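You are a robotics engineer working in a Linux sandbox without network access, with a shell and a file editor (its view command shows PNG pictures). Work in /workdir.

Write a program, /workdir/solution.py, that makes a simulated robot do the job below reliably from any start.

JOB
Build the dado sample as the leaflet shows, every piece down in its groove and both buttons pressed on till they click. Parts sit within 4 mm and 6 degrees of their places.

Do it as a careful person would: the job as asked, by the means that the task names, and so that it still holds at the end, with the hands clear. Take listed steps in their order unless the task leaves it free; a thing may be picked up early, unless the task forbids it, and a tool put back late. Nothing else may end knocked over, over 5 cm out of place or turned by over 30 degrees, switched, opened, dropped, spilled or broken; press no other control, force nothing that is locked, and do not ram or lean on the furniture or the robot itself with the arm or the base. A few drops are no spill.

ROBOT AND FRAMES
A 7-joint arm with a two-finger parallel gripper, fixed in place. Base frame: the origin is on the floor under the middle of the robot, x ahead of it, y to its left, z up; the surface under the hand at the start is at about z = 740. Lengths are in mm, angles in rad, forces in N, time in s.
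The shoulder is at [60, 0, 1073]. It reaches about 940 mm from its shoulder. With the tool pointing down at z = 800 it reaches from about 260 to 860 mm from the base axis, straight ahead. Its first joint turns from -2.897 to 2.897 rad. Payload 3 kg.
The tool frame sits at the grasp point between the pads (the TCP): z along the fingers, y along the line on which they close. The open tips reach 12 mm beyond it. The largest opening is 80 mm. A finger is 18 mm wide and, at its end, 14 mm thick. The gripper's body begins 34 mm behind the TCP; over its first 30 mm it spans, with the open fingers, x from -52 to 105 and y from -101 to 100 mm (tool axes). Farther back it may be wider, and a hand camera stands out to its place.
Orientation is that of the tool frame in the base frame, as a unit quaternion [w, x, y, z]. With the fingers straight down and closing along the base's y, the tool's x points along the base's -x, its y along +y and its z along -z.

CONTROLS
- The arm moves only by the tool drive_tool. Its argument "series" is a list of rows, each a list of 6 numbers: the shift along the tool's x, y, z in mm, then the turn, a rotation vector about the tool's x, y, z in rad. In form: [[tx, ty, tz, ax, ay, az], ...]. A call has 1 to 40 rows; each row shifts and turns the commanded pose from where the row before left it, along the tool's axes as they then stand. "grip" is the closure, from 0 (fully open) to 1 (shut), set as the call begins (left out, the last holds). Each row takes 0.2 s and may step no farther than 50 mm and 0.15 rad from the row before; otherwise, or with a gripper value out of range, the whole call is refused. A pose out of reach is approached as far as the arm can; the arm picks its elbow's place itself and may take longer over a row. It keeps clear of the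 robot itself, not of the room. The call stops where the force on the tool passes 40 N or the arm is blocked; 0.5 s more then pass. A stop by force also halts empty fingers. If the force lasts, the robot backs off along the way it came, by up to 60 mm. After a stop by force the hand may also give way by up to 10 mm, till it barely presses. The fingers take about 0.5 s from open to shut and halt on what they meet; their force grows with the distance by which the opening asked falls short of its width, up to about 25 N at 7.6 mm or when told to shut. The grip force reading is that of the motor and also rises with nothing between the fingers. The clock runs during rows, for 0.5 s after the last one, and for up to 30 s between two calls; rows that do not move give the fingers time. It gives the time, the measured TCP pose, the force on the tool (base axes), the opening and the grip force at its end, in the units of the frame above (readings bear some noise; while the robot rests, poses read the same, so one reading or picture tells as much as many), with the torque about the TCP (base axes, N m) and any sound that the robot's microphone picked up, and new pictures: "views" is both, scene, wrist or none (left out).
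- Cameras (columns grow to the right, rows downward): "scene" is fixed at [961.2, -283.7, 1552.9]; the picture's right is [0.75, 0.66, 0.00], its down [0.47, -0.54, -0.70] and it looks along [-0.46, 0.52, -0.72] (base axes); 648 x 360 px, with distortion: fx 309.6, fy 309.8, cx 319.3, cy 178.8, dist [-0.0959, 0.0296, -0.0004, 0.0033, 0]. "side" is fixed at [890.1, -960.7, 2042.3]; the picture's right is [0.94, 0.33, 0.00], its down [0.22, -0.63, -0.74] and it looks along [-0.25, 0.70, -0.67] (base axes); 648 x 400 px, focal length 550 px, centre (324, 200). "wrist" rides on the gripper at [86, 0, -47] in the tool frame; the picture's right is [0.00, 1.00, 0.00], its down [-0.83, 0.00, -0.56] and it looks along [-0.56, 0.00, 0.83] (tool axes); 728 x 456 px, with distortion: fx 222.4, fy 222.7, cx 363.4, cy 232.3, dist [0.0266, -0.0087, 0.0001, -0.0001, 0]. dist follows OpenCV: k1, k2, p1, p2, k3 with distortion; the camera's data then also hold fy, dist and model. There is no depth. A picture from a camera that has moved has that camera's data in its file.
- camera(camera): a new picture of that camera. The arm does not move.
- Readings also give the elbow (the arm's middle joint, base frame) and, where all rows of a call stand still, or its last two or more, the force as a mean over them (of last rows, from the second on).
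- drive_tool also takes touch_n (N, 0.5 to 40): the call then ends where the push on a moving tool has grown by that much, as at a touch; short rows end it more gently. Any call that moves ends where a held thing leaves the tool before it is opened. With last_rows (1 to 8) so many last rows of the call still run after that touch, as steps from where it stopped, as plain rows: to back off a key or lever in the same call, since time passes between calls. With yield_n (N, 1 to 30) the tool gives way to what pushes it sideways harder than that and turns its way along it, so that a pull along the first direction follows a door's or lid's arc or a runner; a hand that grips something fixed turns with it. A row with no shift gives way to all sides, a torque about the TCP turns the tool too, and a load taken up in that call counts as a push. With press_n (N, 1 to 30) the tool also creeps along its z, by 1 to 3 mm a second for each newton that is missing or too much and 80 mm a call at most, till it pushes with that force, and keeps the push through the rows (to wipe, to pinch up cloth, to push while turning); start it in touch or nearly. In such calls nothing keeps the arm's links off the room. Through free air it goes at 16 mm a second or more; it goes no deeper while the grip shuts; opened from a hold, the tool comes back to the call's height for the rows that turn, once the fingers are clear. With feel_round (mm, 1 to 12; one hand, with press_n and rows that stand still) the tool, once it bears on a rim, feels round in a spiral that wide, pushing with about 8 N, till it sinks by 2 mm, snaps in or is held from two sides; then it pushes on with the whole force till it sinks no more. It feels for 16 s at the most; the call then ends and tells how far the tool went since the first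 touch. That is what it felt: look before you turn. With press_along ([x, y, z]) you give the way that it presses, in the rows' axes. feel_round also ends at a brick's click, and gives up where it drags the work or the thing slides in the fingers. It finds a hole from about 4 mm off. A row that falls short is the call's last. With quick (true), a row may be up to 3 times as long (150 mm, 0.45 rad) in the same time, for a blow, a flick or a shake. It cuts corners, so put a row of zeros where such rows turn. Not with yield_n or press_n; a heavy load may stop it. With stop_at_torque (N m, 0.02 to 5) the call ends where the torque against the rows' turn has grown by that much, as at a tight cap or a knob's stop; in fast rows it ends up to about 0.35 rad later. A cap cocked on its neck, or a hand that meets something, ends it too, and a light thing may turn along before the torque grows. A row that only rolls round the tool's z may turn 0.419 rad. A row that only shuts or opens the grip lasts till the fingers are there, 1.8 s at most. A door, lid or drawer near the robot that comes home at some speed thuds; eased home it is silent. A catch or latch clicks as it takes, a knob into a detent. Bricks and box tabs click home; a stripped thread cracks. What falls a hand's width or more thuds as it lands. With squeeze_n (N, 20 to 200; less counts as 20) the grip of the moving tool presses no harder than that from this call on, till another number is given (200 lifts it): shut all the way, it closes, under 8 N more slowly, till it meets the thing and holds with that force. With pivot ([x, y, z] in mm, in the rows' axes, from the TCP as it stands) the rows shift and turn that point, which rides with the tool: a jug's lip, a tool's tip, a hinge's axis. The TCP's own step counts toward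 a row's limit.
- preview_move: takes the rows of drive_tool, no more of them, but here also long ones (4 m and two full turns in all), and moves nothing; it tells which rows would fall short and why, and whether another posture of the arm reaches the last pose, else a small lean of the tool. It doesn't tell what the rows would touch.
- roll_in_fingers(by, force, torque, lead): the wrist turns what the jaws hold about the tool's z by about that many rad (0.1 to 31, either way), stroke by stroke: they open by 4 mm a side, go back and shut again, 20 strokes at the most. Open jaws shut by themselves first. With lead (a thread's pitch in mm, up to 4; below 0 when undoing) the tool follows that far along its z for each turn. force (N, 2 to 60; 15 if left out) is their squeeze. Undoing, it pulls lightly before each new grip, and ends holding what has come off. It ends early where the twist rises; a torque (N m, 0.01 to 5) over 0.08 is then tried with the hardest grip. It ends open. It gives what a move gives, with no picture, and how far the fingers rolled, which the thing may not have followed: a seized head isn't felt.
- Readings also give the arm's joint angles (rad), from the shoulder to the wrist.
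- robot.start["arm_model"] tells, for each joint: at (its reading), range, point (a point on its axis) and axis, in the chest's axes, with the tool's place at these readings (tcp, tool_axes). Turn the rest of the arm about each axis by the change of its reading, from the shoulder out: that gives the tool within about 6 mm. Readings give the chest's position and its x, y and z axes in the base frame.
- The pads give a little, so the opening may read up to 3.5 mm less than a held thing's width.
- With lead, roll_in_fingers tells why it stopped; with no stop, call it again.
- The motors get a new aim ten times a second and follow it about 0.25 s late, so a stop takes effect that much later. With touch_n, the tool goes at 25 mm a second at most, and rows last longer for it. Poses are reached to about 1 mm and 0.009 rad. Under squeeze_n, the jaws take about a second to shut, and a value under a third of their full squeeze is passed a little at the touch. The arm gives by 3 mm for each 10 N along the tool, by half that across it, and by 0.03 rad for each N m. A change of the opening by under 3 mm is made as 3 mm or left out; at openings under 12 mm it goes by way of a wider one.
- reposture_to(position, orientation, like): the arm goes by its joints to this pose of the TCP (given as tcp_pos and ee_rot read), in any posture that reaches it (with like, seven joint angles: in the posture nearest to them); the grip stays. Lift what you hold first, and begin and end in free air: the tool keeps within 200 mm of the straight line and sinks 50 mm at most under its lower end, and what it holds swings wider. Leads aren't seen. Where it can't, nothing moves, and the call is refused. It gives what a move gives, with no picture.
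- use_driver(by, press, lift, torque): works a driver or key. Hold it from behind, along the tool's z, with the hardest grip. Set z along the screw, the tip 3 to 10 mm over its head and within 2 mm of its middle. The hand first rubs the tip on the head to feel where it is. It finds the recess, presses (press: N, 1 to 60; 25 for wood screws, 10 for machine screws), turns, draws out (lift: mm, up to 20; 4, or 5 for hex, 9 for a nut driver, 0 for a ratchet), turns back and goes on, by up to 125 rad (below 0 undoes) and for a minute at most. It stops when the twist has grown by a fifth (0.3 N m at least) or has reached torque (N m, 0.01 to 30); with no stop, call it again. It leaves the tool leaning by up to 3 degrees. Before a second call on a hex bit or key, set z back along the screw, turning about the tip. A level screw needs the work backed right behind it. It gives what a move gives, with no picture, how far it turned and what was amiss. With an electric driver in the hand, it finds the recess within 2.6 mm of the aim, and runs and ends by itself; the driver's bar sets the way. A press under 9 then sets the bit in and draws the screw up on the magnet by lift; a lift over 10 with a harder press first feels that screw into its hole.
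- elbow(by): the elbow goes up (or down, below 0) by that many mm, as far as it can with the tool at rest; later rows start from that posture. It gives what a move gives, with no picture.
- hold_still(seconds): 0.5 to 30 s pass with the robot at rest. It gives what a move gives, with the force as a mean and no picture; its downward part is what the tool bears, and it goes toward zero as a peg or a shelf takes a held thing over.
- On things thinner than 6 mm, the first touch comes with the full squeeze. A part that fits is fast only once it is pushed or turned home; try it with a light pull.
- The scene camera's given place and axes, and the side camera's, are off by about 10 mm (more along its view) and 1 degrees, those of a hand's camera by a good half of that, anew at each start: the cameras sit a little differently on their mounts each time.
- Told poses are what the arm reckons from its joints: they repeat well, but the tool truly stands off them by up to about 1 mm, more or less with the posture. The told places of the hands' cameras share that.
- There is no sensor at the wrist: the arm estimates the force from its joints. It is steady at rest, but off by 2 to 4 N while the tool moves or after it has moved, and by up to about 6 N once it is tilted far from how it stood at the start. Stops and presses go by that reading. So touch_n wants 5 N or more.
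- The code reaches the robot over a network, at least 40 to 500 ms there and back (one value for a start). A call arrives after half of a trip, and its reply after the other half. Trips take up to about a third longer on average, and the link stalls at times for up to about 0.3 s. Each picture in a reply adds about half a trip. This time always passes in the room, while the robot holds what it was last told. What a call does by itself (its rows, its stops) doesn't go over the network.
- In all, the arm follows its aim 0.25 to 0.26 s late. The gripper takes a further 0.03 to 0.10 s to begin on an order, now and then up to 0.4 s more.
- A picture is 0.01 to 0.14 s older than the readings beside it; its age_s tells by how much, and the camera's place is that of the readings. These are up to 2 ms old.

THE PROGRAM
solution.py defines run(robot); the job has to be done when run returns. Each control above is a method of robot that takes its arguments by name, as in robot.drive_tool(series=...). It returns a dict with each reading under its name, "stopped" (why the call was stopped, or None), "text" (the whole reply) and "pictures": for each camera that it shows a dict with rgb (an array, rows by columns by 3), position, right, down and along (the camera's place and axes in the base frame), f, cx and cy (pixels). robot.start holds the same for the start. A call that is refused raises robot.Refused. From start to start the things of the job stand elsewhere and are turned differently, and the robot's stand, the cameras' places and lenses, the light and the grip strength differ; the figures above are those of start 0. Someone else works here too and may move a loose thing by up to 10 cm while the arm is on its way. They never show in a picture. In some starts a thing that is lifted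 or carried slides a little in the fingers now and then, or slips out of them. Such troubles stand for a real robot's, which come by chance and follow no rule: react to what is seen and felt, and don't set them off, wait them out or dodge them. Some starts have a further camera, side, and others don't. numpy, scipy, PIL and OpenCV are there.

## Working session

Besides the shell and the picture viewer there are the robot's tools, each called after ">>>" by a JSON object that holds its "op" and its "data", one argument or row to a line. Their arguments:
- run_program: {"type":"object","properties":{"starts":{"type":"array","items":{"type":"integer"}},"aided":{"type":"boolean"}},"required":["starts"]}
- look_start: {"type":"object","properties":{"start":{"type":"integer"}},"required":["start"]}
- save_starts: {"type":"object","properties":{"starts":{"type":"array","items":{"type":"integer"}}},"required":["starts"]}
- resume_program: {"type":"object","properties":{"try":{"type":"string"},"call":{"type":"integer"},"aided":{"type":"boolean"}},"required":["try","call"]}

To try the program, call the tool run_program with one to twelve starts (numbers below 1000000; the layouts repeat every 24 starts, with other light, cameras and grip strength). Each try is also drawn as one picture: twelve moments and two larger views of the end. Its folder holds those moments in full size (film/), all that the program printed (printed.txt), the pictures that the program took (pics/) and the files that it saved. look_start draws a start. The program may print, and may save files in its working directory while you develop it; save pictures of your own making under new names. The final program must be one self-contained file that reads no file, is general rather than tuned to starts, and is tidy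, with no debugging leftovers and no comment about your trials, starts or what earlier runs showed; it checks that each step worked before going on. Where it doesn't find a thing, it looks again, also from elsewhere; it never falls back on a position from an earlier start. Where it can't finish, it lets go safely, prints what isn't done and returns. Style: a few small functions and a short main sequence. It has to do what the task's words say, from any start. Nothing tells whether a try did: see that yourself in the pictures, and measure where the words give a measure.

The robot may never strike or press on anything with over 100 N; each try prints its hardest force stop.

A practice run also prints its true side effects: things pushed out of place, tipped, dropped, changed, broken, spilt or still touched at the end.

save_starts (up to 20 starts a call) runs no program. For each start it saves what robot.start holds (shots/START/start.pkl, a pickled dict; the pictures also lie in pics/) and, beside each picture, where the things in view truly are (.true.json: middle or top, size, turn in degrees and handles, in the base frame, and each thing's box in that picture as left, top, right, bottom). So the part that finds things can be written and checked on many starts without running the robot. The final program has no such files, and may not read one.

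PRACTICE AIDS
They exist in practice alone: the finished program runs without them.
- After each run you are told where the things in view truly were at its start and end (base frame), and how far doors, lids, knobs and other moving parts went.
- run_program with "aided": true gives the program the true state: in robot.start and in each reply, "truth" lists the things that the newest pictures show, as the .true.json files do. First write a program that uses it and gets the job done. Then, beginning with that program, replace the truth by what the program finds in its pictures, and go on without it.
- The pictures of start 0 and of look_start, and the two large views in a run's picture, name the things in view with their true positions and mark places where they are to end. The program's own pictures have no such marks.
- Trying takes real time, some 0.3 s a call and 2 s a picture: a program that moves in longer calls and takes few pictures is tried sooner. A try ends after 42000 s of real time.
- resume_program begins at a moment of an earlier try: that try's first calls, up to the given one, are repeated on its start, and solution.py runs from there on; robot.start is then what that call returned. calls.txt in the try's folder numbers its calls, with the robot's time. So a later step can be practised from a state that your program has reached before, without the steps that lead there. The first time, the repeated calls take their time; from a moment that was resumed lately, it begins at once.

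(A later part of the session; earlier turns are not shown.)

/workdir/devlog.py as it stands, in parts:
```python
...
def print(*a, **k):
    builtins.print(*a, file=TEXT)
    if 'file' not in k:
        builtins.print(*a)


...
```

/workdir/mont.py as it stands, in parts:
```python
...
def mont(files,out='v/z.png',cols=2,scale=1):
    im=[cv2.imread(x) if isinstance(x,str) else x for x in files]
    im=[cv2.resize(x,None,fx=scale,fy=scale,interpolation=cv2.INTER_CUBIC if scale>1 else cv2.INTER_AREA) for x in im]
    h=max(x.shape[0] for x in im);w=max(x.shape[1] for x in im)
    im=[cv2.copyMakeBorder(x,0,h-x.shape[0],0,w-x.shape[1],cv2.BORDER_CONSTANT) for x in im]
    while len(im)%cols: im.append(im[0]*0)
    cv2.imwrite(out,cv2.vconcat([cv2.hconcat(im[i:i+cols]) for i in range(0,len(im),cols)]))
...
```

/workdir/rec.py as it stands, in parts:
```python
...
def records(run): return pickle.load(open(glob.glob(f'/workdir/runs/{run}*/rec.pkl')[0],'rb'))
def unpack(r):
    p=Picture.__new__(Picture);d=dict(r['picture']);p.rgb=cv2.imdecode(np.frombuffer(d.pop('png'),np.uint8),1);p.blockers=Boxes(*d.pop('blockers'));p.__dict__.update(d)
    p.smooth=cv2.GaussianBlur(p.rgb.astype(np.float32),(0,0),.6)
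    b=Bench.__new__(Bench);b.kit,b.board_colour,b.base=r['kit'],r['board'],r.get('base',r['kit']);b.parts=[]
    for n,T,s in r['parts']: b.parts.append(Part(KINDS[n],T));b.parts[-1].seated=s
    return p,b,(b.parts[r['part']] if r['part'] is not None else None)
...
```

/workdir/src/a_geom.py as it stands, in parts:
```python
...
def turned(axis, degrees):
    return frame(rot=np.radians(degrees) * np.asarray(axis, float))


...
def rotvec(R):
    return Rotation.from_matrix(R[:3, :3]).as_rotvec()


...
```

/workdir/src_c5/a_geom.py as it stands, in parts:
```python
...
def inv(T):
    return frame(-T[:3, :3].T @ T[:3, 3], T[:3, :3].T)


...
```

>>> {"op": "run_program", "data": {
  "starts": [0,2,3,4,7,12]
}}

```text
start 0: the program ran to its end; ended at 1723 s after 1299 calls; force stops 0; side effects: none; picture: runs/024_start0/film.png
truly, at the start (base frame, mm): beadboard middle [251.0, 414.0, 813.0], turned -45.0 degrees; beadboard middle [294.0, 456.0, 813.0], turned -45.0 degrees; beadboard middle [336.0, 498.0, 813.0], turned -45.0 degrees; beadboard middle [378.0, 541.0, 813.0], turned -45.0 degrees; fluted post middle [381.0, 647.0, 841.0], turned 50.0 degrees; plinth block middle [209.0, 475.0, 783.0], turned 130.0 degrees; beadboard middle [626.0, 39.0, 813.0], turned -45.0 degrees; beadboard middle [668.0, 81.0, 813.0], turned -45.0 degrees; beadboard middle [711.0, 124.0, 813.0], turned -45.0 degrees; beadboard middle [753.0, 166.0, 813.0], turned -45.0 degrees; fluted post middle [792.0, 270.0, 829.0], turned 122.0 degrees; plinth block middle [845.0, 173.0, 783.0], turned 131.0 degrees; skirting board middle [515.0, 303.0, 776.0], turned -45.0 degrees; shoe moulding middle [484.0, 271.0, 761.0], turned -45.0 degrees; grooved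 top rail middle [450.0, 237.0, 766.0], turned -45.0 degrees; chair rail middle [408.0, 196.0, 761.0], turned -45.0 degrees
truly, at the end (base frame, mm): beadboard middle [251.0, 413.0, 813.0], turned -45.0 degrees; beadboard middle [293.0, 456.0, 813.0], turned -45.0 degrees; beadboard middle [335.0, 498.0, 813.0], turned -45.0 degrees; beadboard middle [378.0, 540.0, 813.0], turned -45.0 degrees; fluted post middle [381.0, 646.0, 841.0], turned 50.0 degrees; plinth block middle [209.0, 475.0, 783.0], turned 130.0 degrees; beadboard middle [625.0, 38.0, 813.0], turned -45.0 degrees; beadboard middle [668.0, 81.0, 813.0], turned -45.0 degrees; beadboard middle [710.0, 123.0, 813.0], turned -45.0 degrees; beadboard middle [685.0, -87.0, 813.0], turned -45.0 degrees; fluted post middle [792.0, 270.0, 829.0], turned 122.0 degrees; plinth block middle [842.0, 171.0, 783.0], turned 129.0 degrees; skirting board middle [487.0, 270.0, 776.0], turned -45.0 degrees; shoe moulding middle [552.0, 341.0, 787.0], turned -46.0 degrees; grooved top rail middle [449.0, 237.0, 766.0], turned -45.0 degrees; chair rail middle [407.0, 195.0, 761.0], turned -45.0 degrees
Trying again: there is no way for the arm
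Trying again: there is no way for the arm
Trying again: there is no way for the arm
Trying again: the skirting board doesn't go in
Trying again: the skirting board doesn't go in
Trying again: the skirting board doesn't go in
Trying again: the skirting board doesn't go in
Trying again: the skirting board doesn't go in
Trying again: the skirting board doesn't go in
RESULT failed at 1 skirting board

start 2: the program ran to its end; ended at 1927 s after 1225 calls; force stops 0; side effects: none; picture: runs/024_start2/film.png
truly, at the start (base frame, mm): beadboard middle [216.0, 449.0, 813.0], turned -45.0 degrees; beadboard middle [258.0, 491.0, 813.0], turned -45.0 degrees; beadboard middle [301.0, 534.0, 813.0], turned -45.0 degrees; beadboard middle [343.0, 576.0, 813.0], turned -45.0 degrees; fluted post middle [291.0, 727.0, 841.0], turned 168.0 degrees; plinth block middle [150.0, 519.0, 783.0], turned -43.0 degrees; beadboard middle [590.0, 74.0, 813.0], turned -45.0 degrees; beadboard middle [633.0, 117.0, 813.0], turned -45.0 degrees; beadboard middle [675.0, 159.0, 813.0], turned -45.0 degrees; beadboard middle [718.0, 202.0, 813.0], turned -45.0 degrees; fluted post middle [871.0, 133.0, 841.0], turned -128.0 degrees; plinth block middle [655.0, -47.0, 783.0], turned 105.0 degrees; skirting board middle [479.0, 338.0, 776.0], turned -45.0 degrees; shoe moulding middle [448.0, 307.0, 761.0], turned -45.0 degrees; grooved top rail middle [414.0, 273.0, 766.0], turned -45.0 degrees; chair rail middle [373.0, 231.0, 761.0], turned -45.0 degrees
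truly, at the end (base frame, mm): beadboard middle [506.0, 441.0, 831.0], turned -46.0 degrees; beadboard middle [481.0, 466.0, 831.0], turned -46.0 degrees; beadboard middle [607.0, 340.0, 831.0], turned -46.0 degrees; beadboard middle [455.0, 492.0, 831.0], turned -45.0 degrees; fluted post middle [434.0, 513.0, 849.0], turned 136.0 degrees; plinth block middle [415.0, 494.0, 803.0], turned -45.0 degrees; beadboard middle [582.0, 365.0, 831.0], turned -46.0 degrees; beadboard middle [557.0, 390.0, 831.0], turned -46.0 degrees; beadboard middle [634.0, 313.0, 831.0], turned -45.0 degrees; beadboard middle [531.0, 416.0, 831.0], turned -46.0 degrees; fluted post middle [654.0, 292.0, 849.0], turned -45.0 degrees; plinth block middle [635.0, 273.0, 803.0], turned -45.0 degrees; skirting board middle [533.0, 390.0, 796.0], turned -45.0 degrees; shoe moulding middle [520.0, 379.0, 786.0], turned -45.0 degrees; grooved top rail middle [545.0, 402.0, 896.0], turned -45.0 degrees; chair rail middle [540.0, 399.0, 919.0], turned -45.0 degrees
Trying again: the button doesn't show in the fingers
Trying again: the button doesn't show in the fingers
Trying again: the button doesn't show in the fingers
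Trying again: the button doesn't show in the fingers
Trying again: the button doesn't show in the fingers
Trying again: the button doesn't show in the fingers
Trying again: the button doesn't show in the fingers
RESULT failed at 17 button

start 3: the program ran to its end; ended at 2492 s after 1343 calls; force stops 0; side effects: none; picture: runs/024_start3/film.png
truly, at the start (base frame, mm): beadboard middle [216.0, 449.0, 813.0], turned -45.0 degrees; beadboard middle [258.0, 491.0, 813.0], turned -45.0 degrees; beadboard middle [301.0, 534.0, 813.0], turned -45.0 degrees; beadboard middle [343.0, 576.0, 813.0], turned -45.0 degrees; fluted post middle [151.0, 504.0, 841.0], turned 94.0 degrees; plinth block middle [402.0, 624.0, 783.0], turned -144.0 degrees; beadboard middle [590.0, 74.0, 813.0], turned -45.0 degrees; beadboard middle [633.0, 117.0, 813.0], turned -45.0 degrees; beadboard middle [675.0, 159.0, 813.0], turned -45.0 degrees; beadboard middle [718.0, 202.0, 813.0], turned -45.0 degrees; fluted post middle [791.0, 200.0, 841.0], turned 27.0 degrees; plinth block middle [584.0, 173.0, 783.0], turned 33.0 degrees; skirting board middle [479.0, 338.0, 776.0], turned -45.0 degrees; shoe moulding middle [448.0, 307.0, 761.0], turned -45.0 degrees; grooved top rail middle [414.0, 273.0, 766.0], turned -45.0 degrees; chair rail middle [373.0, 231.0, 761.0], turned -45.0 degrees
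truly, at the end (base frame, mm): beadboard middle [506.0, 441.0, 831.0], turned -46.0 degrees; beadboard middle [481.0, 466.0, 831.0], turned -46.0 degrees; beadboard middle [633.0, 313.0, 831.0], turned -45.0 degrees; beadboard middle [455.0, 492.0, 831.0], turned -46.0 degrees; fluted post middle [434.0, 513.0, 849.0], turned -46.0 degrees; plinth block middle [635.0, 274.0, 803.0], turned 134.0 degrees; beadboard middle [583.0, 364.0, 831.0], turned -46.0 degrees; beadboard middle [557.0, 390.0, 831.0], turned -46.0 degrees; beadboard middle [608.0, 339.0, 831.0], turned -46.0 degrees; beadboard middle [532.0, 415.0, 831.0], turned -46.0 degrees; fluted post middle [654.0, 292.0, 849.0], turned 135.0 degrees; plinth block middle [415.0, 493.0, 803.0], turned 135.0 degrees; skirting board middle [533.0, 390.0, 796.0], turned -45.0 degrees; shoe moulding middle [521.0, 378.0, 786.0], turned -45.0 degrees; grooved top rail middle [545.0, 402.0, 896.0], turned -45.0 degrees; chair rail middle [540.0, 399.0, 919.0], turned -45.0 degrees
Trying again: the button doesn't show in the fingers
Trying again: the button doesn't show in the fingers
Trying again: the button doesn't show in the fingers
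Trying again: the button doesn't show in the fingers
Trying again: the button doesn't show in the fingers
Trying again: the button doesn't show in the fingers
Trying again: the button doesn't show in the fingers
Trying again: the button doesn't show in the fingers
Trying again: the button doesn't show in the fingers
Trying again: the button doesn't show in the fingers
Trying again: the button doesn't show in the fingers
RESULT failed at 17 button

start 4: the program ran to its end; ended at 1569 s after 987 calls; force stops 0; side effects: none; picture: runs/024_start4/film.png
truly, at the start (base frame, mm): beadboard middle [357.0, 449.0, 813.0], turned -45.0 degrees; beadboard middle [400.0, 491.0, 813.0], turned -45.0 degrees; beadboard middle [442.0, 534.0, 813.0], turned -45.0 degrees; beadboard middle [484.0, 576.0, 813.0], turned -45.0 degrees; fluted post middle [250.0, 737.0, 758.0], turned -47.0 degrees; plinth block middle [310.0, 507.0, 783.0], turned 56.0 degrees; beadboard middle [732.0, 74.0, 813.0], turned -45.0 degrees; beadboard middle [774.0, 117.0, 813.0], turned -45.0 degrees; beadboard middle [817.0, 159.0, 813.0], turned -45.0 degrees; beadboard middle [859.0, 202.0, 813.0], turned -45.0 degrees; fluted post middle [753.0, 207.0, 841.0], turned 82.0 degrees; plinth block middle [725.0, 144.0, 783.0], turned 13.0 degrees; skirting board middle [621.0, 338.0, 776.0], turned -45.0 degrees; shoe moulding middle [590.0, 307.0, 761.0], turned -45.0 degrees; grooved top rail middle [556.0, 273.0, 766.0], turned -45.0 degrees; chair rail middle [514.0, 231.0, 761.0], turned -45.0 degrees
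truly, at the end (base frame, mm): beadboard middle [647.0, 442.0, 831.0], turned -45.0 degrees; beadboard middle [621.0, 467.0, 831.0], turned -45.0 degrees; beadboard middle [747.0, 341.0, 831.0], turned -46.0 degrees; beadboard middle [596.0, 492.0, 831.0], turned -45.0 degrees; fluted post middle [796.0, 293.0, 849.0], turned 136.0 degrees; plinth block middle [556.0, 494.0, 803.0], turned -45.0 degrees; beadboard middle [722.0, 367.0, 831.0], turned -45.0 degrees; beadboard middle [697.0, 392.0, 831.0], turned -45.0 degrees; beadboard middle [775.0, 314.0, 831.0], turned -45.0 degrees; beadboard middle [672.0, 417.0, 831.0], turned -45.0 degrees; fluted post middle [575.0, 513.0, 849.0], turned -45.0 degrees; plinth block middle [777.0, 274.0, 803.0], turned 135.0 degrees; skirting board middle [674.0, 392.0, 796.0], turned -45.0 degrees; shoe moulding middle [662.0, 380.0, 786.0], turned -45.0 degrees; grooved top rail middle [685.0, 404.0, 896.0], turned -45.0 degrees; chair rail middle [683.0, 400.0, 919.0], turned -45.0 degrees
Trying again: the button doesn't show in the fingers
RESULT done

start 7: the program ran to its end; ended at 2058 s after 1455 calls; force stops 0; side effects: none; picture: runs/024_start7/film.png
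truly, at the start (base frame, mm): beadboard middle [145.0, 590.0, 813.0], turned -45.0 degrees; beadboard middle [187.0, 633.0, 813.0], turned -45.0 degrees; beadboard middle [230.0, 675.0, 813.0], turned -45.0 degrees; beadboard middle [272.0, 718.0, 813.0], turned -45.0 degrees; fluted post middle [98.0, 571.0, 841.0], turned 99.0 degrees; plinth block middle [41.0, 711.0, 783.0], turned -23.0 degrees; beadboard middle [520.0, 216.0, 813.0], turned -45.0 degrees; beadboard middle [562.0, 258.0, 813.0], turned -45.0 degrees; beadboard middle [605.0, 301.0, 813.0], turned -45.0 degrees; beadboard middle [647.0, 343.0, 813.0], turned -45.0 degrees; fluted post middle [648.0, 410.0, 841.0], turned -54.0 degrees; plinth block middle [481.0, 134.0, 771.0], turned -61.0 degrees; skirting board middle [409.0, 479.0, 776.0], turned -45.0 degrees; shoe moulding middle [378.0, 448.0, 761.0], turned -45.0 degrees; grooved top rail middle [366.0, 399.0, 766.0], turned 134.0 degrees; chair rail middle [302.0, 373.0, 761.0], turned -45.0 degrees
truly, at the end (base frame, mm): beadboard middle [145.0, 591.0, 813.0], turned -45.0 degrees; beadboard middle [187.0, 633.0, 813.0], turned -45.0 degrees; beadboard middle [603.0, 104.0, 813.0], turned 15.0 degrees; beadboard middle [272.0, 718.0, 813.0], turned -45.0 degrees; fluted post middle [364.0, 655.0, 849.0], turned 136.0 degrees; plinth block middle [370.0, 448.0, 783.0], turned 46.0 degrees; beadboard middle [520.0, 216.0, 813.0], turned -45.0 degrees; beadboard middle [562.0, 258.0, 813.0], turned -45.0 degrees; beadboard middle [605.0, 301.0, 813.0], turned -45.0 degrees; beadboard middle [647.0, 343.0, 813.0], turned -45.0 degrees; fluted post middle [584.0, 435.0, 849.0], turned -45.0 degrees; plinth block middle [481.0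, 134.0, 771.0], turned -61.0 degrees; skirting board middle [463.0, 533.0, 796.0], turned -45.0 degrees; shoe moulding middle [451.0, 521.0, 786.0], turned -45.0 degrees; grooved top rail middle [366.0, 399.0, 766.0], turned 134.0 degrees; chair rail middle [302.0, 373.0, 761.0], turned -45.0 degrees
Trying again: the shoe moulding doesn't go in
Trying again: the plinth block doesn't go in
Trying again: the plinth block doesn't go in
Trying again: the plinth block doesn't show in the fingers
Trying again: the plinth block doesn't go in
Trying again: the plinth block doesn't go in
Trying again: the plinth block doesn't go in
RESULT failed at 4 plinth block

start 12: the program ran to its end; ended at 2006 s after 1322 calls; force stops 0; side effects: none; picture: runs/024_start12/film.png
truly, at the start (base frame, mm): beadboard middle [357.0, 378.0, 813.0], turned -45.0 degrees; beadboard middle [400.0, 421.0, 813.0], turned -45.0 degrees; beadboard middle [442.0, 463.0, 813.0], turned -45.0 degrees; beadboard middle [484.0, 505.0, 813.0], turned -45.0 degrees; fluted post middle [199.0, 606.0, 755.0], turned 62.0 degrees; plinth block middle [415.0, 559.0, 783.0], turned 127.0 degrees; beadboard middle [732.0, 3.0, 813.0], turned -45.0 degrees; beadboard middle [774.0, 46.0, 813.0], turned -45.0 degrees; beadboard middle [817.0, 88.0, 813.0], turned -45.0 degrees; beadboard middle [859.0, 131.0, 813.0], turned -45.0 degrees; fluted post middle [899.0, 72.0, 841.0], turned -35.0 degrees; plinth block middle [753.0, 107.0, 783.0], turned -26.0 degrees; skirting board middle [621.0, 267.0, 776.0], turned -45.0 degrees; shoe moulding middle [590.0, 236.0, 761.0], turned -45.0 degrees; grooved top rail middle [556.0, 202.0, 766.0], turned -45.0 degrees; chair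 rail middle [514.0, 160.0, 761.0], turned -45.0 degrees
truly, at the end (base frame, mm): beadboard middle [357.0, 378.0, 813.0], turned -45.0 degrees; beadboard middle [400.0, 421.0, 813.0], turned -45.0 degrees; beadboard middle [442.0, 463.0, 813.0], turned -45.0 degrees; beadboard middle [484.0, 505.0, 813.0], turned -45.0 degrees; fluted post middle [199.0, 606.0, 755.0], turned 62.0 degrees; plinth block middle [415.0, 559.0, 783.0], turned 127.0 degrees; beadboard middle [732.0, 3.0, 813.0], turned -45.0 degrees; beadboard middle [774.0, 46.0, 813.0], turned -45.0 degrees; beadboard middle [817.0, 88.0, 813.0], turned -45.0 degrees; beadboard middle [859.0, 131.0, 813.0], turned -45.0 degrees; fluted post middle [899.0, 73.0, 841.0], turned -35.0 degrees; plinth block middle [753.0, 107.0, 783.0], turned -26.0 degrees; skirting board middle [621.0, 267.0, 776.0], turned -45.0 degrees; shoe moulding middle [663.0, 311.0, 787.0], turned -45.0 degrees; grooved top rail middle [556.0, 202.0, 766.0], turned -45.0 degrees; chair rail middle [514.0, 160.0, 761.0], turned -45.0 degrees
Trying again: the shoe moulding doesn't go in
Trying again: a shoe moulding isn't to be found
solution.py:968: RuntimeWarning: invalid value encountered in arcsin
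  lean *= np.arcsin(np.linalg.norm(lean)) / (np.linalg.norm(lean) + 1e-9)
Trying again: a shoe moulding isn't to be found
Trying again: a shoe moulding isn't to be found
Trying again: a shoe moulding isn't to be found
Trying again: a shoe moulding isn't to be found
RESULT failed at 0 shoe moulding
```

```bash
cd /workdir
head -75 runs/024_start0/log.txt | cut -c1-190
```

```text
  45   52    kit  7 0.45 [-5.0 3.9 8.9|4 -5 -9] [6.0 3.5 -1.0|-0 1 25]
  56   52    stock leafl 2.2 @(-278,221,120) tilt 60 yaw 13
  60   52    stock skirt 3.0 @(-0,-92,24) tilt 0 yaw -0
  64   52    stock chair 3.5 @(-0,-243,9) tilt 0 yaw -0
  67   52    stock top r 2.3 @(-0,-184,14) tilt 0 yaw -0
  73   52    stock shoe  2.7 @(-0,-136,9) tilt 0 yaw -0
  87   52    stock post 3.2 @(219,81,78) tilt 0 yaw 167
 107   52    stock post 2.4 @(-338,57,89) tilt 0 yaw 94
 120   52    stock plint 3.0 @(325,50,31) tilt 0 yaw -2
 131   52    stock plint 2.9 @(-338,-186,31) tilt 0 yaw -4
 141   52    stock butto 2.7 @(420,-189,9) tilt 0 yaw 37
 150   52    stock butto 2.5 @(-183,-108,9) tilt 0 yaw 90
 150   52 #6 survey 
 181  104 #9 locate plint 3.4 @(325,50,31) tilt 0 yaw -4 moved 0.3
 201  104    plan plint lean 10/10 gap -10.2/12.0 at [-1.  0. 55.] w16 @(-460,-110,20) tilt 0 yaw -0 BLOCKED by bead
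 203  104    plan beadb lean 0/0 gap 12.0/12.0 at [  0.  -0. 115.] w40 @(396,-246,61) tilt 0 yaw -0
 211  118 #10 hover beadb 0.60 0.60 [0.1 0.8 -0.1|0 -1 -5]
 214  124    down beadb [-0.1 0.5 -0.1|-3 2 -4] None 59.8
 217  125    grip beadb [-0.2 0.4 -0.2|-3 2 -6] 40.5 25.4
 229  133 #11 held beadb 0.41 [-0.5 -0.5 -0.9|3 4 -0]  base 0.26 [-0.0 0.0 -0.0|-0 0 0]
 235  138    floor beadb [0.2 0.0 0.8|-4 -1 2] True
 241  140    plan plint lean 0/0 gap 12.0/12.0 at [-0.  0. 55.] w16 @(-460,-110,20) tilt 0 yaw 180
 247  148 #12 hover plint 0.63 0.44 [-0.1 -0.1 0.1|0 0 5]
 251  156    down plint [-0.0 0.1 0.7|1 1 4] None 35.7
 253  157    grip plint [-0.0 0.1 0.4|1 1 -5] 15.3 24.7
Trying again: there is no way for the arm
 285  192 #15 locate plint 3.3 @(325,48,31) tilt 0 yaw 175 moved 1.3
 286  192    plan plint lean 0/0 gap 12.0/12.0 at [-0.  0. 55.] w16 @(-460,-110,20) tilt 0 yaw 180
 291  199 #16 hover plint 0.63 0.51 [0.1 0.1 0.1|-0 0 7]
 296  207    down plint [-0.2 -0.5 -0.3|4 -1 0] None 36.4
 297  208    grip plint [-0.2 -0.4 -0.3|4 -1 0] 15.6 25.6
Trying again: there is no way for the arm
 324  243 #19 locate plint 3.3 @(325,48,31) tilt 0 yaw 175 moved 1.2
 325  243    plan plint lean 0/0 gap 12.0/12.0 at [-0.  0. 55.] w16 @(-460,-110,20) tilt 0 yaw 180
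 329  250 #20 hover plint 0.62 0.46 [0.0 0.1 0.1|-0 -0 -0]
 332  256    down plint [-0.3 0.4 0.3|3 -0 -1] None 36.4
 334  257    grip plint [-0.3 0.4 0.3|4 -1 8] 15.6 24.7
Trying again: there is no way for the arm
 346  266    plan shoe  lean 0/0 gap 1.3/1.5 at [52.  0. 18.] w14 @(-0,-33,35) tilt 0 yaw -0
 352  276 #21 hover shoe  0.57 0.06 [-0.0 -0.1 -0.0|-0 0 -0]
 369  299 #24 locate shoe  2.4 @(-0,-136,9) tilt 0 yaw 0 moved 0.2
 370  299    plan shoe  lean 0/0 gap 1.5/1.5 at [52.  0. 18.] w14 @(-0,-33,35) tilt 0 yaw -0
 375  306 #25 hover shoe  0.46 0.35 [-0.6 -0.3 0.1|-0 -0 -2]
 380  315    down shoe  [-0.0 0.1 -0.4|-3 1 -2] None 19.0
 382  316    grip shoe  [-0.0 0.1 -0.4|-3 1 -2] 13.3 24.8
 392  323 #26 held shoe  0.46 [1.1 -0.1 -2.0|-0 16 0]  base 0.30 [0.0 -0.3 -0.0|-0 -0 -1]
 419  337 #27 held shoe  0.42 [0.0 0.0 -0.0|0 -0 -0] SLID base 0.33 [-0.6 -0.4 0.0|-0 -0 -2]
 419  337    peck shoe  5 (0, 0, 0) [-0.1 0.1 7.2|1 3 2] -> [-11.1 -0.4 -1.4|-0 5 1] -0.7 True
 431  348 #28 after shoe  0 0.42 [0.1 0.6 0.9|0 -1 -0] 0.42 0.14 0.12 0.29
 432  348    plan skirt lean 0/0 gap 6.5/2.0 at [55.  0. 38.] w12 @(-0,-16,44) tilt 0 yaw 0
 437  355 #29 hover skirt 0.57 0.43 [-0.0 -0.1 0.0|0 0 -0]
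 440  361    down skirt [-0.4 -0.0 0.2|1 -1 -2] None 33.0
 441  362    grip skirt [-0.7 -0.2 0.1|-0 6 1] 11.6 24.8
 452  368 #30 held skirt 0.46 [0.3 -0.1 -0.9|-0 3 1]  base 0.31 [-0.7 -0.2 -0.0|-0 -0 -2]
 485  383 #31 held skirt 0.43 [0.2 -0.1 -1.0|-0 4 1]  base 0.25 [-0.9 -0.5 0.0|-0 -0 -4]
 485  383    peck skirt 10 (0, 0, 0) [0.0 0.2 13.0|8 4 2] -> [-0.0 1.5 10.2|11 5 -1] 11.0 True
 491  385 #32 held skirt 0.43 [0.5 -0.1 0.6|-0 -7 0]  base 0.28 [-0.7 -0.8 0.0|0 -0 -4]
 526  397 #33 held skirt 0.44 [0.5 -0.1 -0.9|-0 -1 -0]  base 0.23 [-0.9 -1.2 0.0|-0 -0 -3]
 526  397    peck skirt 10 (0.0, 0.5, 0) [0.0 0.7 12.1|8 -1 -2] -> [-0.1 1.4 11.2|9 -5 2] 12.0 True
 534  399 #34 held skirt 0.43 [0.4 -0.1 -0.9|-0 2 -0]  base 0.26 [-0.9 -0.9 0.0|-0 -0 -3]
 580  418 #35 held skirt 0.46 [0.3 -0.1 -1.0|-0 4 2]  base 0.04 [-0.9 -0.9 0.0|-0 -0 -3]
 580  418    peck skirt 10 (0.0, -0.5, 0) [-0.0 -1.4 11.3|-8 -2 -5] -> [-0.5 -0.7 10.2|-1 -1 -4] 10.4 True
 587  420 #36 held skirt 0.44 [0.3 -0.1 -0.9|-0 7 1]  base 0.07 [-0.9 -0.9 0.0|-0 -0 -3]
 606  428 #37 held skirt 0.40 [0.3 -0.1 -0.9|-0 4 2]  base 0.03 [-0.9 -0.9 0.0|-0 -0 -3]
 606  428    peck skirt 10 (0.7, 0.0, 0) [0.5 -0.0 12.3|0 -2 -0] -> [0.1 0.6 10.6|-1 -3 -0] 11.0 True
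 612  430 #38 held skirt 0.38 [0.3 -0.1 -0.9|-0 5 2]  base 0.05 [-0.9 -0.9 0.0|-0 -0 -3]
 635  439 #39 held skirt 0.38 [0.3 -0.1 -0.8|-0 4 3]  base 0.03 [-0.9 -0.9 0.0|-0 -0 -3]
 635  439    peck skirt 10 (-0.7, 0.0, 0) [-0.6 -0.2 12.7|1 -1 -0] -> [-0.6 0.1 10.2|-0 -3 -3] 10.5 True
 641  441 #40 held skirt 0.36 [0.3 -0.1 -0.6|-0 3 2]  base 0.06 [-0.9 -0.9 0.0|-0 -0 -3]
 653  447 #41 held skirt 0.41 [0.2 -0.1 -0.9|-0 6 1]  base 0.05 [-0.9 -0.9 0.0|-0 -0 -3]
 653  447    peck skirt 10 (0.0, 1.0, 0) [0.1 1.1 12.9|-1 -1 2] -> [0.6 1.5 10.4|-0 -5 3] 11.0 True
 660  449 #42 held skirt 0.38 [0.2 -0.1 -0.9|-0 4 2]  base 0.05 [-0.9 -0.9 0.0|-0 -0 -3]
 688  461 #43 held skirt 0.40 [0.4 -0.1 -1.1|-0 12 2]  base 0.06 [-0.9 -0.9 0.0|-0 -0 -3]
 688  461    peck skirt 10 (0.0, -1.0, 0) [0.2 -0.9 12.4|3 1 -0] -> [0.5 -0.8 9.7|5 -9 -3] 10.9 True
 694  463 #44 held skirt 0.35 [0.3 -0.1 -0.7|-0 4 2]  base 0.03 [-0.9 -0.9 0.0|-0 -0 -3]
```

```bash
cd /workdir; sed -n 12,70p runs/024_start12/log.txt | cut -c1-190
```

```text
 307   55    stock butto 2.1 @(-346,-253,9) tilt 0 yaw -176
 308   55 #6 survey 
 308   55    plan shoe  lean 0/0 gap 0.8/1.5 at [52.  0. 18.] w14 @(-0,-33,34) tilt 0 yaw -0
 327   90 #7 hover shoe  0.52 0.12 [-0.0 -0.1 -0.0|-0 -0 -0]
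 340  112 #10 locate shoe  2.2 @(-0,-136,9) tilt 0 yaw -0 moved 0.3
 340  112    plan shoe  lean 0/0 gap 1.2/1.5 at [52.  0. 18.] w14 @(-0,-33,34) tilt 0 yaw -0
 344  118 #11 hover shoe  0.39 0.11 [0.1 -0.2 0.0|-0 0 -0]
 347  124    down shoe  [0.2 -0.2 -0.5|5 2 1] None 18.9
 349  125    grip shoe  [0.3 -0.1 -0.5|5 2 1] 12.9 26.2
 357  131 #12 held shoe  0.33 [-0.8 0.0 -0.4|-0 -1 3]  base 0.24 [-0.0 -1.0 -0.0|0 0 -1]
 369  140 #13 held shoe  0.35 [-0.9 0.1 0.3|-0 -3 1]  base 0.27 [-0.3 -1.3 -0.0|0 0 -1]
 369  140    peck shoe  5 (0, 0, 0) [-0.1 -0.2 7.7|-4 -3 2] -> [-0.2 -0.6 4.6|-4 4 4] 5.2 True
 373  142 #14 held shoe  0.34 [-0.9 0.1 -0.0|-0 -4 1]  base 0.29 [0.1 -0.9 -0.0|0 0 -2]
 394  158 #15 held shoe  0.27 [-1.1 0.2 -0.0|-0 2 1]  base 0.27 [-0.2 -1.3 -0.0|0 0 -3]
 394  158    peck shoe  5 (0.0, 0.5, 0) [-0.0 0.4 7.6|-3 -2 -4] -> [-0.0 1.2 2.9|-2 -10 -2] 4.2 True
 399  159 #16 held shoe  0.24 [-0.8 0.1 -1.2|-0 4 1]  base 0.29 [0.1 -1.1 -0.0|0 0 -2]
 419  174 #17 held shoe  0.33 [-1.2 0.2 0.2|-0 -1 2]  base 0.28 [-0.1 -1.0 -0.0|0 0 -2]
 419  174    peck shoe  5 (0.0, -0.5, 0) [-0.3 -0.5 7.9|-1 6 -4] -> [-0.6 -0.5 5.4|-1 11 -4] 6.9 True
 423  176 #18 held shoe  0.28 [-1.1 0.2 0.4|-0 3 2]  base 0.29 [-0.1 -1.1 -0.0|0 0 -3]
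 444  194 #19 held shoe  0.30 [-0.9 0.1 -0.0|-0 -0 1]  base 0.28 [-0.1 -1.0 -0.0|0 0 -2]
 444  194    peck shoe  5 (0.7, 0.0, 0) [0.6 -0.1 7.2|3 -2 -4] -> [0.9 -0.0 5.4|-1 4 -1] 6.0 True
 449  195 #20 held shoe  0.27 [-1.1 0.1 0.6|-0 2 1]  base 0.28 [-0.1 -1.0 -0.0|0 0 -2]
 463  207 #21 held shoe  0.32 [-1.1 0.2 0.4|-0 2 2]  base 0.28 [-0.1 -1.1 -0.0|0 0 -2]
 463  207    peck shoe  5 (-0.7, 0.0, 0) [-0.5 0.0 7.7|-0 1 -2] -> [-0.4 0.0 4.7|-1 2 -2] 4.9 True
 467  209 #22 held shoe  0.27 [-0.8 0.1 -0.7|-0 1 1]  base 0.29 [-0.1 -1.0 -0.0|0 0 -2]
 494  227 #23 held shoe  0.26 [-1.0 0.1 0.2|-0 8 0]  base 0.28 [-0.2 -1.3 -0.0|0 0 -2]
 494  227    peck shoe  5 (0.0, 1.0, 0) [0.4 0.7 7.3|-3 -7 -2] -> [0.5 0.8 4.1|-2 -7 2] 5.0 True
 499  229 #24 held shoe  0.24 [-0.8 0.1 -0.4|-0 9 0]  base 0.29 [-0.1 -1.0 -0.0|0 0 -2]
 518  241 #25 held shoe  0.27 [-1.4 0.2 2.5|-0 16 3]  base 0.29 [-0.1 -1.1 -0.0|0 0 -2]
 518  241    peck shoe  5 (0.0, -1.0, 0) [0.0 -1.1 7.8|2 4 -1] -> [-0.6 -0.8 3.6|2 -2 -3] 3.9 True
 523  242 #26 held shoe  0.21 [-0.9 0.1 0.1|-0 4 1]  base 0.29 [-0.1 -1.0 -0.0|0 0 -2]
 532  250 #27 held shoe  0.28 [-1.0 0.2 0.0|-0 0 1]  base 0.28 [-0.3 -1.0 -0.0|0 0 -3]
 532  250    peck shoe  5 (1.4, 0.0, 0) [1.4 -0.3 7.9|2 -2 -3] -> [1.8 -0.0 7.2|2 13 -1] 9.0 True
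 537  252 #28 held shoe  0.29 [-1.0 0.1 0.3|-0 6 1]  base 0.29 [-0.1 -1.2 -0.0|0 0 -3]
 545  257 #29 held shoe  0.31 [-1.3 0.2 2.1|-0 3 2]  base 0.28 [-0.1 -1.2 -0.0|0 0 -2]
 545  257    peck shoe  5 (-1.4, 0.0, 0) [-1.5 -0.2 7.5|-4 3 -1] -> [-2.2 -0.2 4.6|-6 7 -2] 5.5 True
 549  258 #30 held shoe  0.25 [-1.0 0.1 0.6|-0 5 1]  base 0.28 [0.0 -1.0 -0.0|0 0 -2]
 558  265 #31 held shoe  0.31 [-1.6 0.2 1.7|-0 3 2]  base 0.28 [-0.1 -1.2 -0.0|0 0 -2]
 558  265    peck shoe  5 (0.0, 1.6, 0) [0.1 1.5 7.7|-0 -1 -1] -> [-0.5 1.4 3.1|-1 -4 -2] 3.6 True
 562  266 #32 held shoe  0.33 [-1.3 0.1 1.8|-0 16 2]  base 0.28 [-0.1 -1.2 -0.0|0 0 -2]
 572  274 #33 held shoe  0.34 [-1.5 0.2 1.4|-0 -3 1]  base 0.26 [-0.3 -1.1 -0.0|0 0 -3]
 572  274    peck shoe  5 (0.0, -1.6, 0) [-0.1 -1.6 7.6|2 -3 -3] -> [-0.3 -1.8 5.3|2 16 -1] 7.5 True
 577  275 #34 held shoe  0.27 [-1.3 0.1 2.0|-0 6 1]  base 0.27 [-0.4 -1.2 -0.0|0 0 -2]
 587  283 #35 held shoe  0.34 [-1.5 0.1 2.3|-0 6 1]  base 0.26 [-0.3 -1.3 -0.0|0 0 -2]
 587  283    peck shoe  5 (2.2399999999999998, 0.0, 0) [2.5 0.0 7.3|1 5 -2] -> [2.3 -0.1 4.3|2 8 -1] 5.3 True
 592  284 #36 held shoe  0.28 [-0.9 0.1 0.1|-0 -0 0]  base 0.28 [-0.3 -1.0 -0.0|0 0 -3]
 613  298 #37 held shoe  0.32 [-1.3 0.2 2.1|-0 -1 1]  base 0.26 [-0.3 -1.4 -0.0|0 0 -2]
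 613  298    peck shoe  5 (-2.2399999999999998, 0.0, 0) [-2.2 -0.2 7.2|-1 1 2] -> [-2.8 -0.4 4.0|-2 2 1] 4.3 True
Trying again: the shoe moulding doesn't go in
 642  326 #40 locate shoe  1.5 @(-1,-33,36) tilt 91 yaw 180 moved 3.5
 696  371    sought shoe  0.9 @(606,-307,4) tilt 18 yaw -111
 723  402 #43 locate shoe  0.8 @(618,-75,-12) tilt 51 yaw 91 moved 232.5
 785  468    sought shoe  1.0 @(-70,-208,9) tilt 0 yaw -0
 810  503 #46 locate shoe  0.9 @(-205,-139,17) tilt 11 yaw 86 moved 152.0
 860  552    sought shoe  1.0 @(-80,-211,7) tilt 90 yaw 180
 885  587 #49 locate shoe  1.2 @(44,-212,7) tilt 90 yaw -0 moved 124.0
Trying again: a shoe moulding isn't to be found
 948  649    sought shoe  1.0 @(-1,-210,7) tilt 90 yaw 0
 974  685 #52 locate shoe  0.7 @(-0,-212,9) tilt 9 yaw -180 moved 3.1
```

```bash
cd /workdir; cat sh.py; cat rec.py | head -60; export OMP_NUM_THREADS=1; S=1 C=2 python sh.py 024_start0:26:all 024_start0:27:all 024_start0:28:all 024_start0:30:all 024_start0:34:all 024_start0:35:all
```

```text
from rec import *
# sh.py run:idx[:what] ...   optional env S (scale), W (half window round the part)
ims=[]
for a in sys.argv[1:]:
    run,i,*w=a.split(':');r=records(run)[int(i)];p,b,part=unpack(r);W=int(os.environ.get('W',0))
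    box=around(p,part.middle,W) if W else None
    if w and w[0]=='all': im=show(r,box,float(os.environ.get('S',1)),'all')
    else: im=overlay(p,None if w else [part.body],box,float(os.environ.get('S',1)),b.boxes(part).grown(-.3))
    cv2.putText(im,a,(4,14),0,.5,(0,255,255));ims.append(im)
mont(ims,cols=int(os.environ.get('C',2)))
from lib import *
KINDS={k.name:k for k in (LEAFLET,CHAIR_RAIL,SKIRTING,TOP_RAIL,SHOE,POST,PLINTH,BUTTON,BEADBOARD)}
def records(run): return pickle.load(open(glob.glob(f'/workdir/runs/{run}*/rec.pkl')[0],'rb'))
def unpack(r):
    p=Picture.__new__(Picture);d=dict(r['picture']);p.rgb=cv2.imdecode(np.frombuffer(d.pop('png'),np.uint8),1);p.blockers=Boxes(*d.pop('blockers'));p.__dict__.update(d)
    p.smooth=cv2.GaussianBlur(p.rgb.astype(np.float32),(0,0),.6)
    b=Bench.__new__(Bench);b.kit,b.board_colour,b.base=r['kit'],r['board'],r.get('base',r['kit']);b.parts=[]
    for n,T,s in r['parts']: b.parts.append(Part(KINDS[n],T));b.parts[-1].seated=s
    return p,b,(b.parts[r['part']] if r['part'] is not None else None)
def show(r,box=None,s=1,what='all'):
    p,b,part=unpack(r)
    things={'all':[(FITTINGS,b.kit),(BASE,b.base)]+[q.body for q in b.parts if q.pose is not None],'part':[(FITTINGS,b.kit),(BASE,b.base)]+([part.body] if part and part.pose is not None else []),'none':None}[what]
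    return overlay(p,things,box,s,b.boxes(part).grown(-.3))
def revive(run,n):
    """an offline Builder at record n"""
    r=records(run)[n];p,b,part=unpack(r);s=int(glob.glob(f'/workdir/runs/{run}*')[0].split('start')[1].split('_')[0])
    st=survey(s%24)[0]
    if os.path.exists(f'/workdir/shots/{s}/start.pkl'): st=pickle.load(open(f'/workdir/shots/{s}/start.pkl','rb'))
    B=Builder.__new__(Builder);B.bench=b;B.arm=Arm(type('R',(),dict(start=st)));B.arm.mount,B.arm.drift=r['mount'],r['drift']
    T=inv(r['drift'])@p.tool;x,y,z,w=Rotation.from_matrix(T[:3,:3]).as_quat()
    B.arm.reply=dict(tcp_pos=T[:3,3],ee_rot=[w,x,y,z],gripper_width=80,t=0,stopped=None);B.arm.reply['joint angles']=r['q']
    B.grasp=r['grasp'];B.held=None if r['held'] is None else b.parts[r['held']]
    return B,part,p
if __name__=='__main__':
    R=records(sys.argv[1]);a=sys.argv
    box=eval(a[5]) if len(a)>5 else None
    mont([show(R[int(i)],box,float(a[3]) if len(a)>3 else 1,a[4] if len(a)>4 else 'all') for i in a[2].split(',')],cols=int(a[6]) if len(a)>6 else min(2,len(a[2].split(','))))
```

View /workdir/v/z.png

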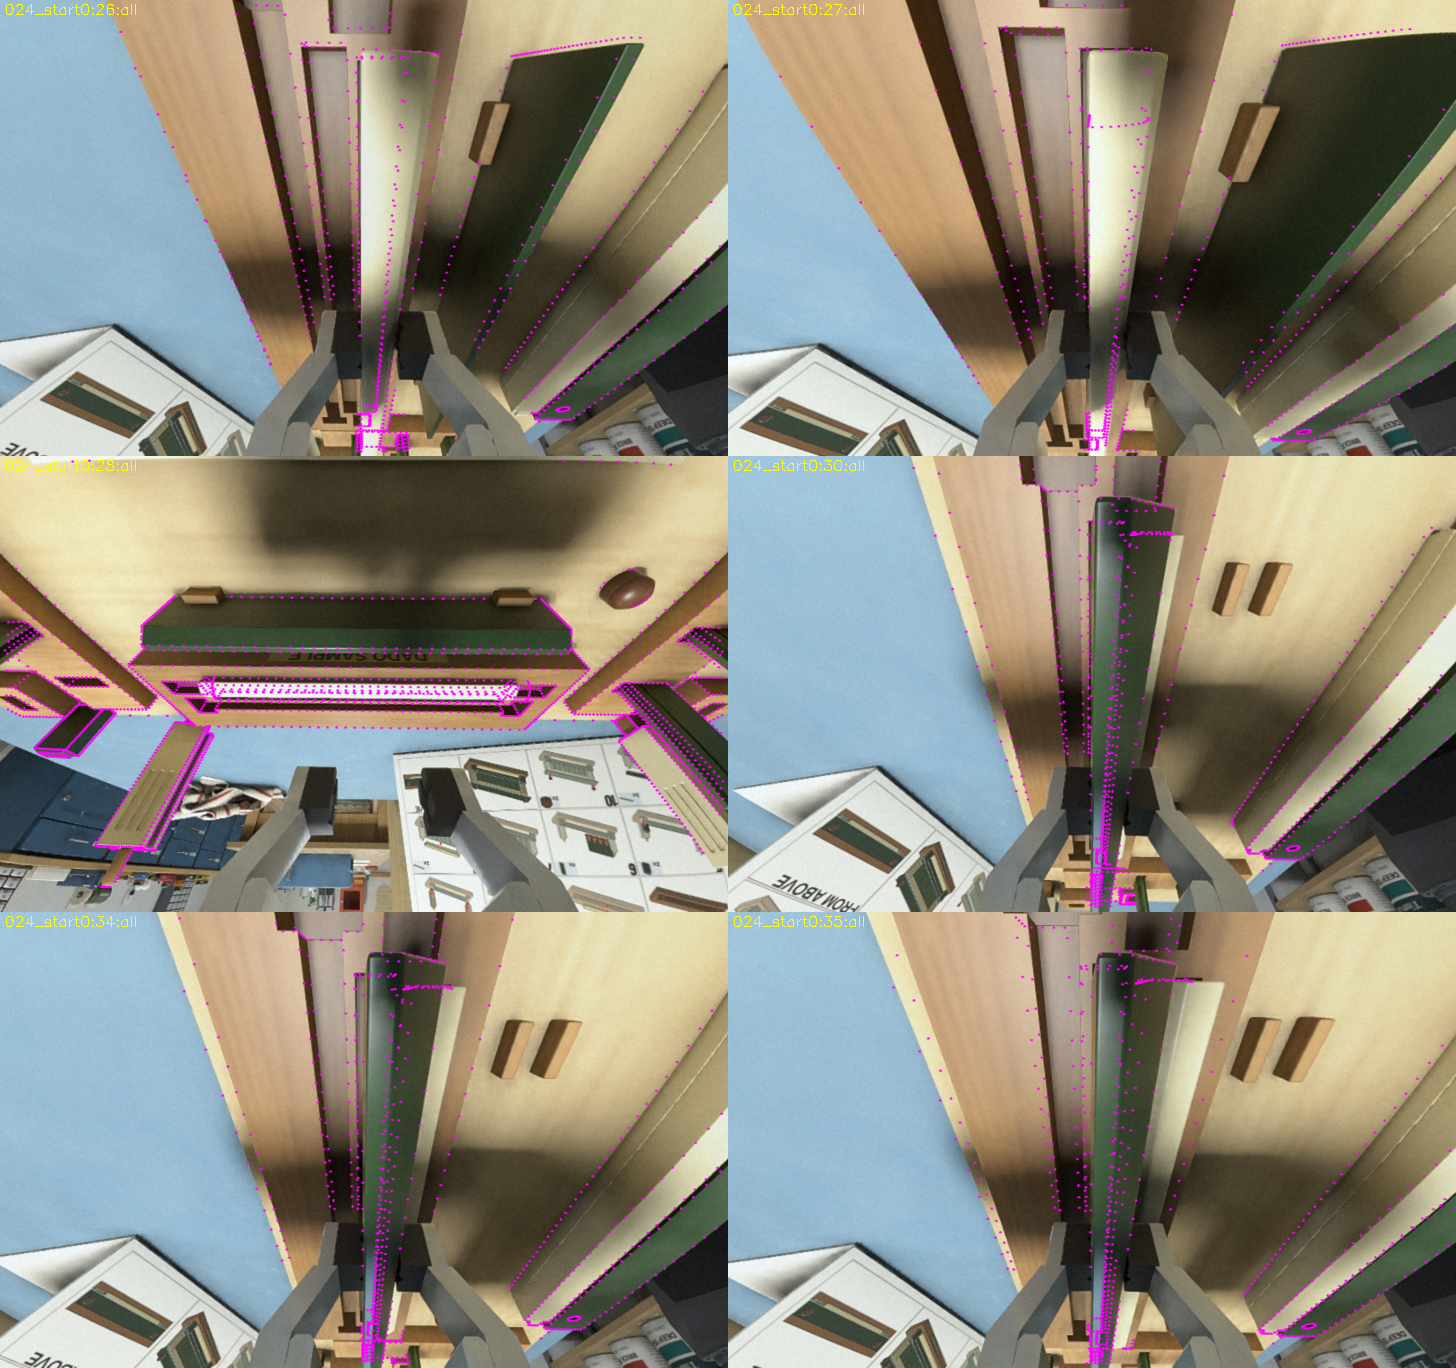

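```bash
cd /workdir; awk '$2>366 && $2<421' runs/024_start0/calls.log | cut -c1-200 | sed 's/ q [-0-9. ]* at/ at/'
```

```text
230 366.4 repos 1 [0 0 0] {} at [605.9, 317.1, 978.9] F [-1.1, -1.2, -1.9] w 11.6 
231 368.5 drive 7 [ -1.1   0.6 137.9] {} at [605.2, 316.8, 840.3] F [-0.2, 0.1, -0.8] w 11.6 
233 372.6 drive 12 [-0.1  0.  17.5] {'touch_n': 6} at [605.8, 316.7, 823.2] F [0.2, 1.0, 0.6] w 11.6 
234 373.8 drive 3 [-1.1  0.6  2.5] {'touch_n': 10} at [604.9, 317.8, 822.0] F [2.0, 1.0, 2.7] w 11.6 
235 375.1 drive 3 [0.4 0.8 1.3] {'touch_n': 10} at [605.0, 317.7, 821.5] F [2.6, 3.1, 3.9] w 11.6 
236 376.4 drive 3 [0.3 0.7 1. ] {'touch_n': 10} at [605.0, 318.0, 821.2] F [4.5, 3.9, 3.2] w 11.6 
237 377.6 drive 3 [0.4 1.  0.5] {'touch_n': 10} at [604.9, 317.7, 821.1] F [3.3, 5.1, 2.9] w 11.6 
238 378.9 drive 3 [0.4 0.7 0.6] {'touch_n': 10} at [605.0, 317.3, 821.3] F [4.6, 5.7, 3.6] w 11.6 
239 380.1 drive 3 [0.2 0.5 1. ] {'touch_n': 10} at [605.1, 317.2, 821.0] F [4.3, 5.2, 5.0] w 11.6 
240 381.4 drive 3 [0.  0.5 0.7] {'touch_n': 10} at [604.8, 316.8, 820.8] F [6.5, 6.6, 5.0] w 11.6 
241 382.9 drive 11 [ 0.   0.1 16.5] {'touch_n': 6} at [605.5, 317.4, 817.8] F [0.3, 0.6, 0.6] w 11.6 stopped in row 4: the force on the tool changed by as much a
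243 384.8 drive 1 [-0.  -0.1 -9.6] {} at [604.8, 316.6, 827.1] F [-1.8, 0.0, -3.5] w 11.6 
245 386.9 drive 2 [0.  0.  2.1] {'touch_n': 6} at [604.9, 317.0, 825.4] F [-1.3, 0.1, -2.0] w 11.6 
246 388.1 drive 3 [-0.5  0.2  3.3] {'touch_n': 10} at [605.0, 317.4, 821.8] F [0.5, -0.8, 0.3] w 11.6 
247 389.4 drive 3 [-0.2  0.6 -0.2] {'touch_n': 10} at [605.0, 317.1, 822.8] F [0.2, 1.1, -0.3] w 11.6 
248 390.7 drive 3 [-0.4  0.5  0.7] {'touch_n': 10} at [604.3, 317.1, 823.0] F [1.9, 1.7, 1.5] w 11.6 
249 391.9 drive 3 [0.1 0.  0.9] {'touch_n': 10} at [604.3, 317.3, 822.6] F [1.7, 2.3, 1.7] w 11.6 
250 393.2 drive 3 [0.2 0.2 0.5] {'touch_n': 10} at [604.6, 317.1, 821.8] F [1.5, 3.0, 1.6] w 11.6 
251 394.5 drive 3 [-0.1  0.3 -0.3] {'touch_n': 10} at [604.6, 317.1, 821.6] F [2.7, 2.1, 0.4] w 11.6 
252 395.8 drive 3 [-0.1  0.3 -0.5] {'touch_n': 10} at [604.3, 317.0, 821.8] F [3.1, 3.7, 0.1] w 11.6 
253 397.4 drive 11 [-0.2  0.1 16.5] {'touch_n': 6} at [604.7, 317.8, 819.7] F [2.0, 2.0, -0.8] w 11.6 stopped in row 5: the force on the tool changed by as much 
255 399.3 drive 1 [ 0.1 -0.1 -8.6] {} at [603.5, 315.4, 827.3] F [-0.8, 0.5, -2.6] w 11.6 
257 401.6 drive 3 [-0.  -0.   3.8] {'touch_n': 6} at [603.6, 316.2, 824.3] F [-0.1, 0.8, 0.7] w 11.6 
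258 402.9 drive 3 [-0.1 -0.2  3.7] {'touch_n': 10} at [604.4, 317.1, 822.2] F [1.5, 1.9, 2.4] w 11.6 
259 404.2 drive 3 [-0.2  1.2  1.4] {'touch_n': 10} at [604.5, 317.1, 821.7] F [2.1, 2.3, 4.1] w 11.6 
260 405.4 drive 3 [-0.1  1.3  1.1] {'touch_n': 10} at [604.0, 316.9, 821.7] F [5.0, 5.1, 3.6] w 11.6 
261 406.7 drive 3 [0.1 0.6 1.1] {'touch_n': 10} at [604.0, 317.2, 821.5] F [5.7, 4.7, 4.8] w 11.6 
262 408.0 drive 3 [0.3 0.9 0.9] {'touch_n': 10} at [603.4, 317.0, 821.3] F [5.3, 6.9, 6.3] w 11.6 
263 409.2 drive 3 [0.5 0.3 0.7] {'touch_n': 10} at [603.6, 316.8, 820.9] F [4.0, 7.7, 7.9] w 11.6 
264 410.5 drive 3 [0.4 0.4 0.4] {'touch_n': 10} at [604.1, 316.7, 820.1] F [4.7, 8.1, 6.4] w 11.6 
265 411.8 drive 3 [-0.1  0.8 -0.5] {'touch_n': 10} at [603.1, 315.4, 819.8] F [7.4, 7.3, 4.0] w 11.6 
266 413.0 drive 3 [-0.3 -0.8 -0.8] {'touch_n': 10} at [603.0, 315.2, 819.6] F [6.0, 6.3, 4.2] w 11.6 
267 414.3 drive 3 [-0.4 -1.1 -1. ] {'touch_n': 10} at [603.0, 315.4, 819.6] F [6.5, 4.5, 1.3] w 11.6 
268 415.5 drive 3 [-0.3 -1.  -1. ] {'touch_n': 10} at [603.0, 315.6, 819.5] F [4.6, 2.9, 1.6] w 11.6 
269 416.8 drive 3 [-0.1 -1.  -1.1] {'touch_n': 10} at [603.0, 315.9, 819.5] F [2.2, 1.8, 0.3] w 11.6 
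270 418.5 drive 11 [-0.1 -0.1 16.5] {'touch_n': 6} at [603.3, 316.5, 818.1] F [2.5, 1.5, 0.3] w 11.6 stopped in row 5: the force on the tool changed by as much a
272 420.4 drive 1 [ 0.   0.  -8.9] {} at [601.9, 315.6, 826.4] F [-0.1, -0.6, -2.3] w 11.6 
```

```bash
cd /workdir; export OMP_NUM_THREADS=1; python - <<'E'
from rec import *
R=records('024_start0')
ims=[]
for i in (27,30,31,33,34,35):
    p,b,part=unpack(R[i])
    im=cv2.resize(p.rgb[0:330,230:560],None,fx=1.5,fy=1.5,interpolation=cv2.INTER_CUBIC)[:,:,::-1].copy()
    cv2.putText(im,str(i),(4,14),0,.5,(0,255,255));ims.append(im)
    print(i,(inv(b.kit)@p.tool)[:3,3],rotvec(inv(b.kit)@p.tool@turned(Y,180))*1000,(inv(b.kit)@inv(R[i]['drift'])@p.tool)[:3,3])
mont(ims,cols=3)
E
```

```text
27 [ 49.43 -35.34  48.36] [  -30.34     1.43 -3139.77] [ 49.41 -35.34  49.08]
30 [ 52.57 -18.48  89.2 ] [    9.68     2.5  -3140.36] [ 52.54 -18.89  89.3 ]
31 [ 51.92 -17.58  66.48] [   3.85  -17.31 3140.86] [ 51.89 -18.1   66.6 ]
33 [ 51.26 -18.28  68.09] [ -16.22  -15.79 3139.41] [ 51.24 -18.58  68.39]
34 [ 51.89 -20.47  75.93] [ -15.94   -0.07 3139.  ] [ 51.9  -20.79  76.04]
35 [ 51.03 -20.33  66.81] [  -3.2     2.53 3135.87] [ 51.11 -20.39  66.82]
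```

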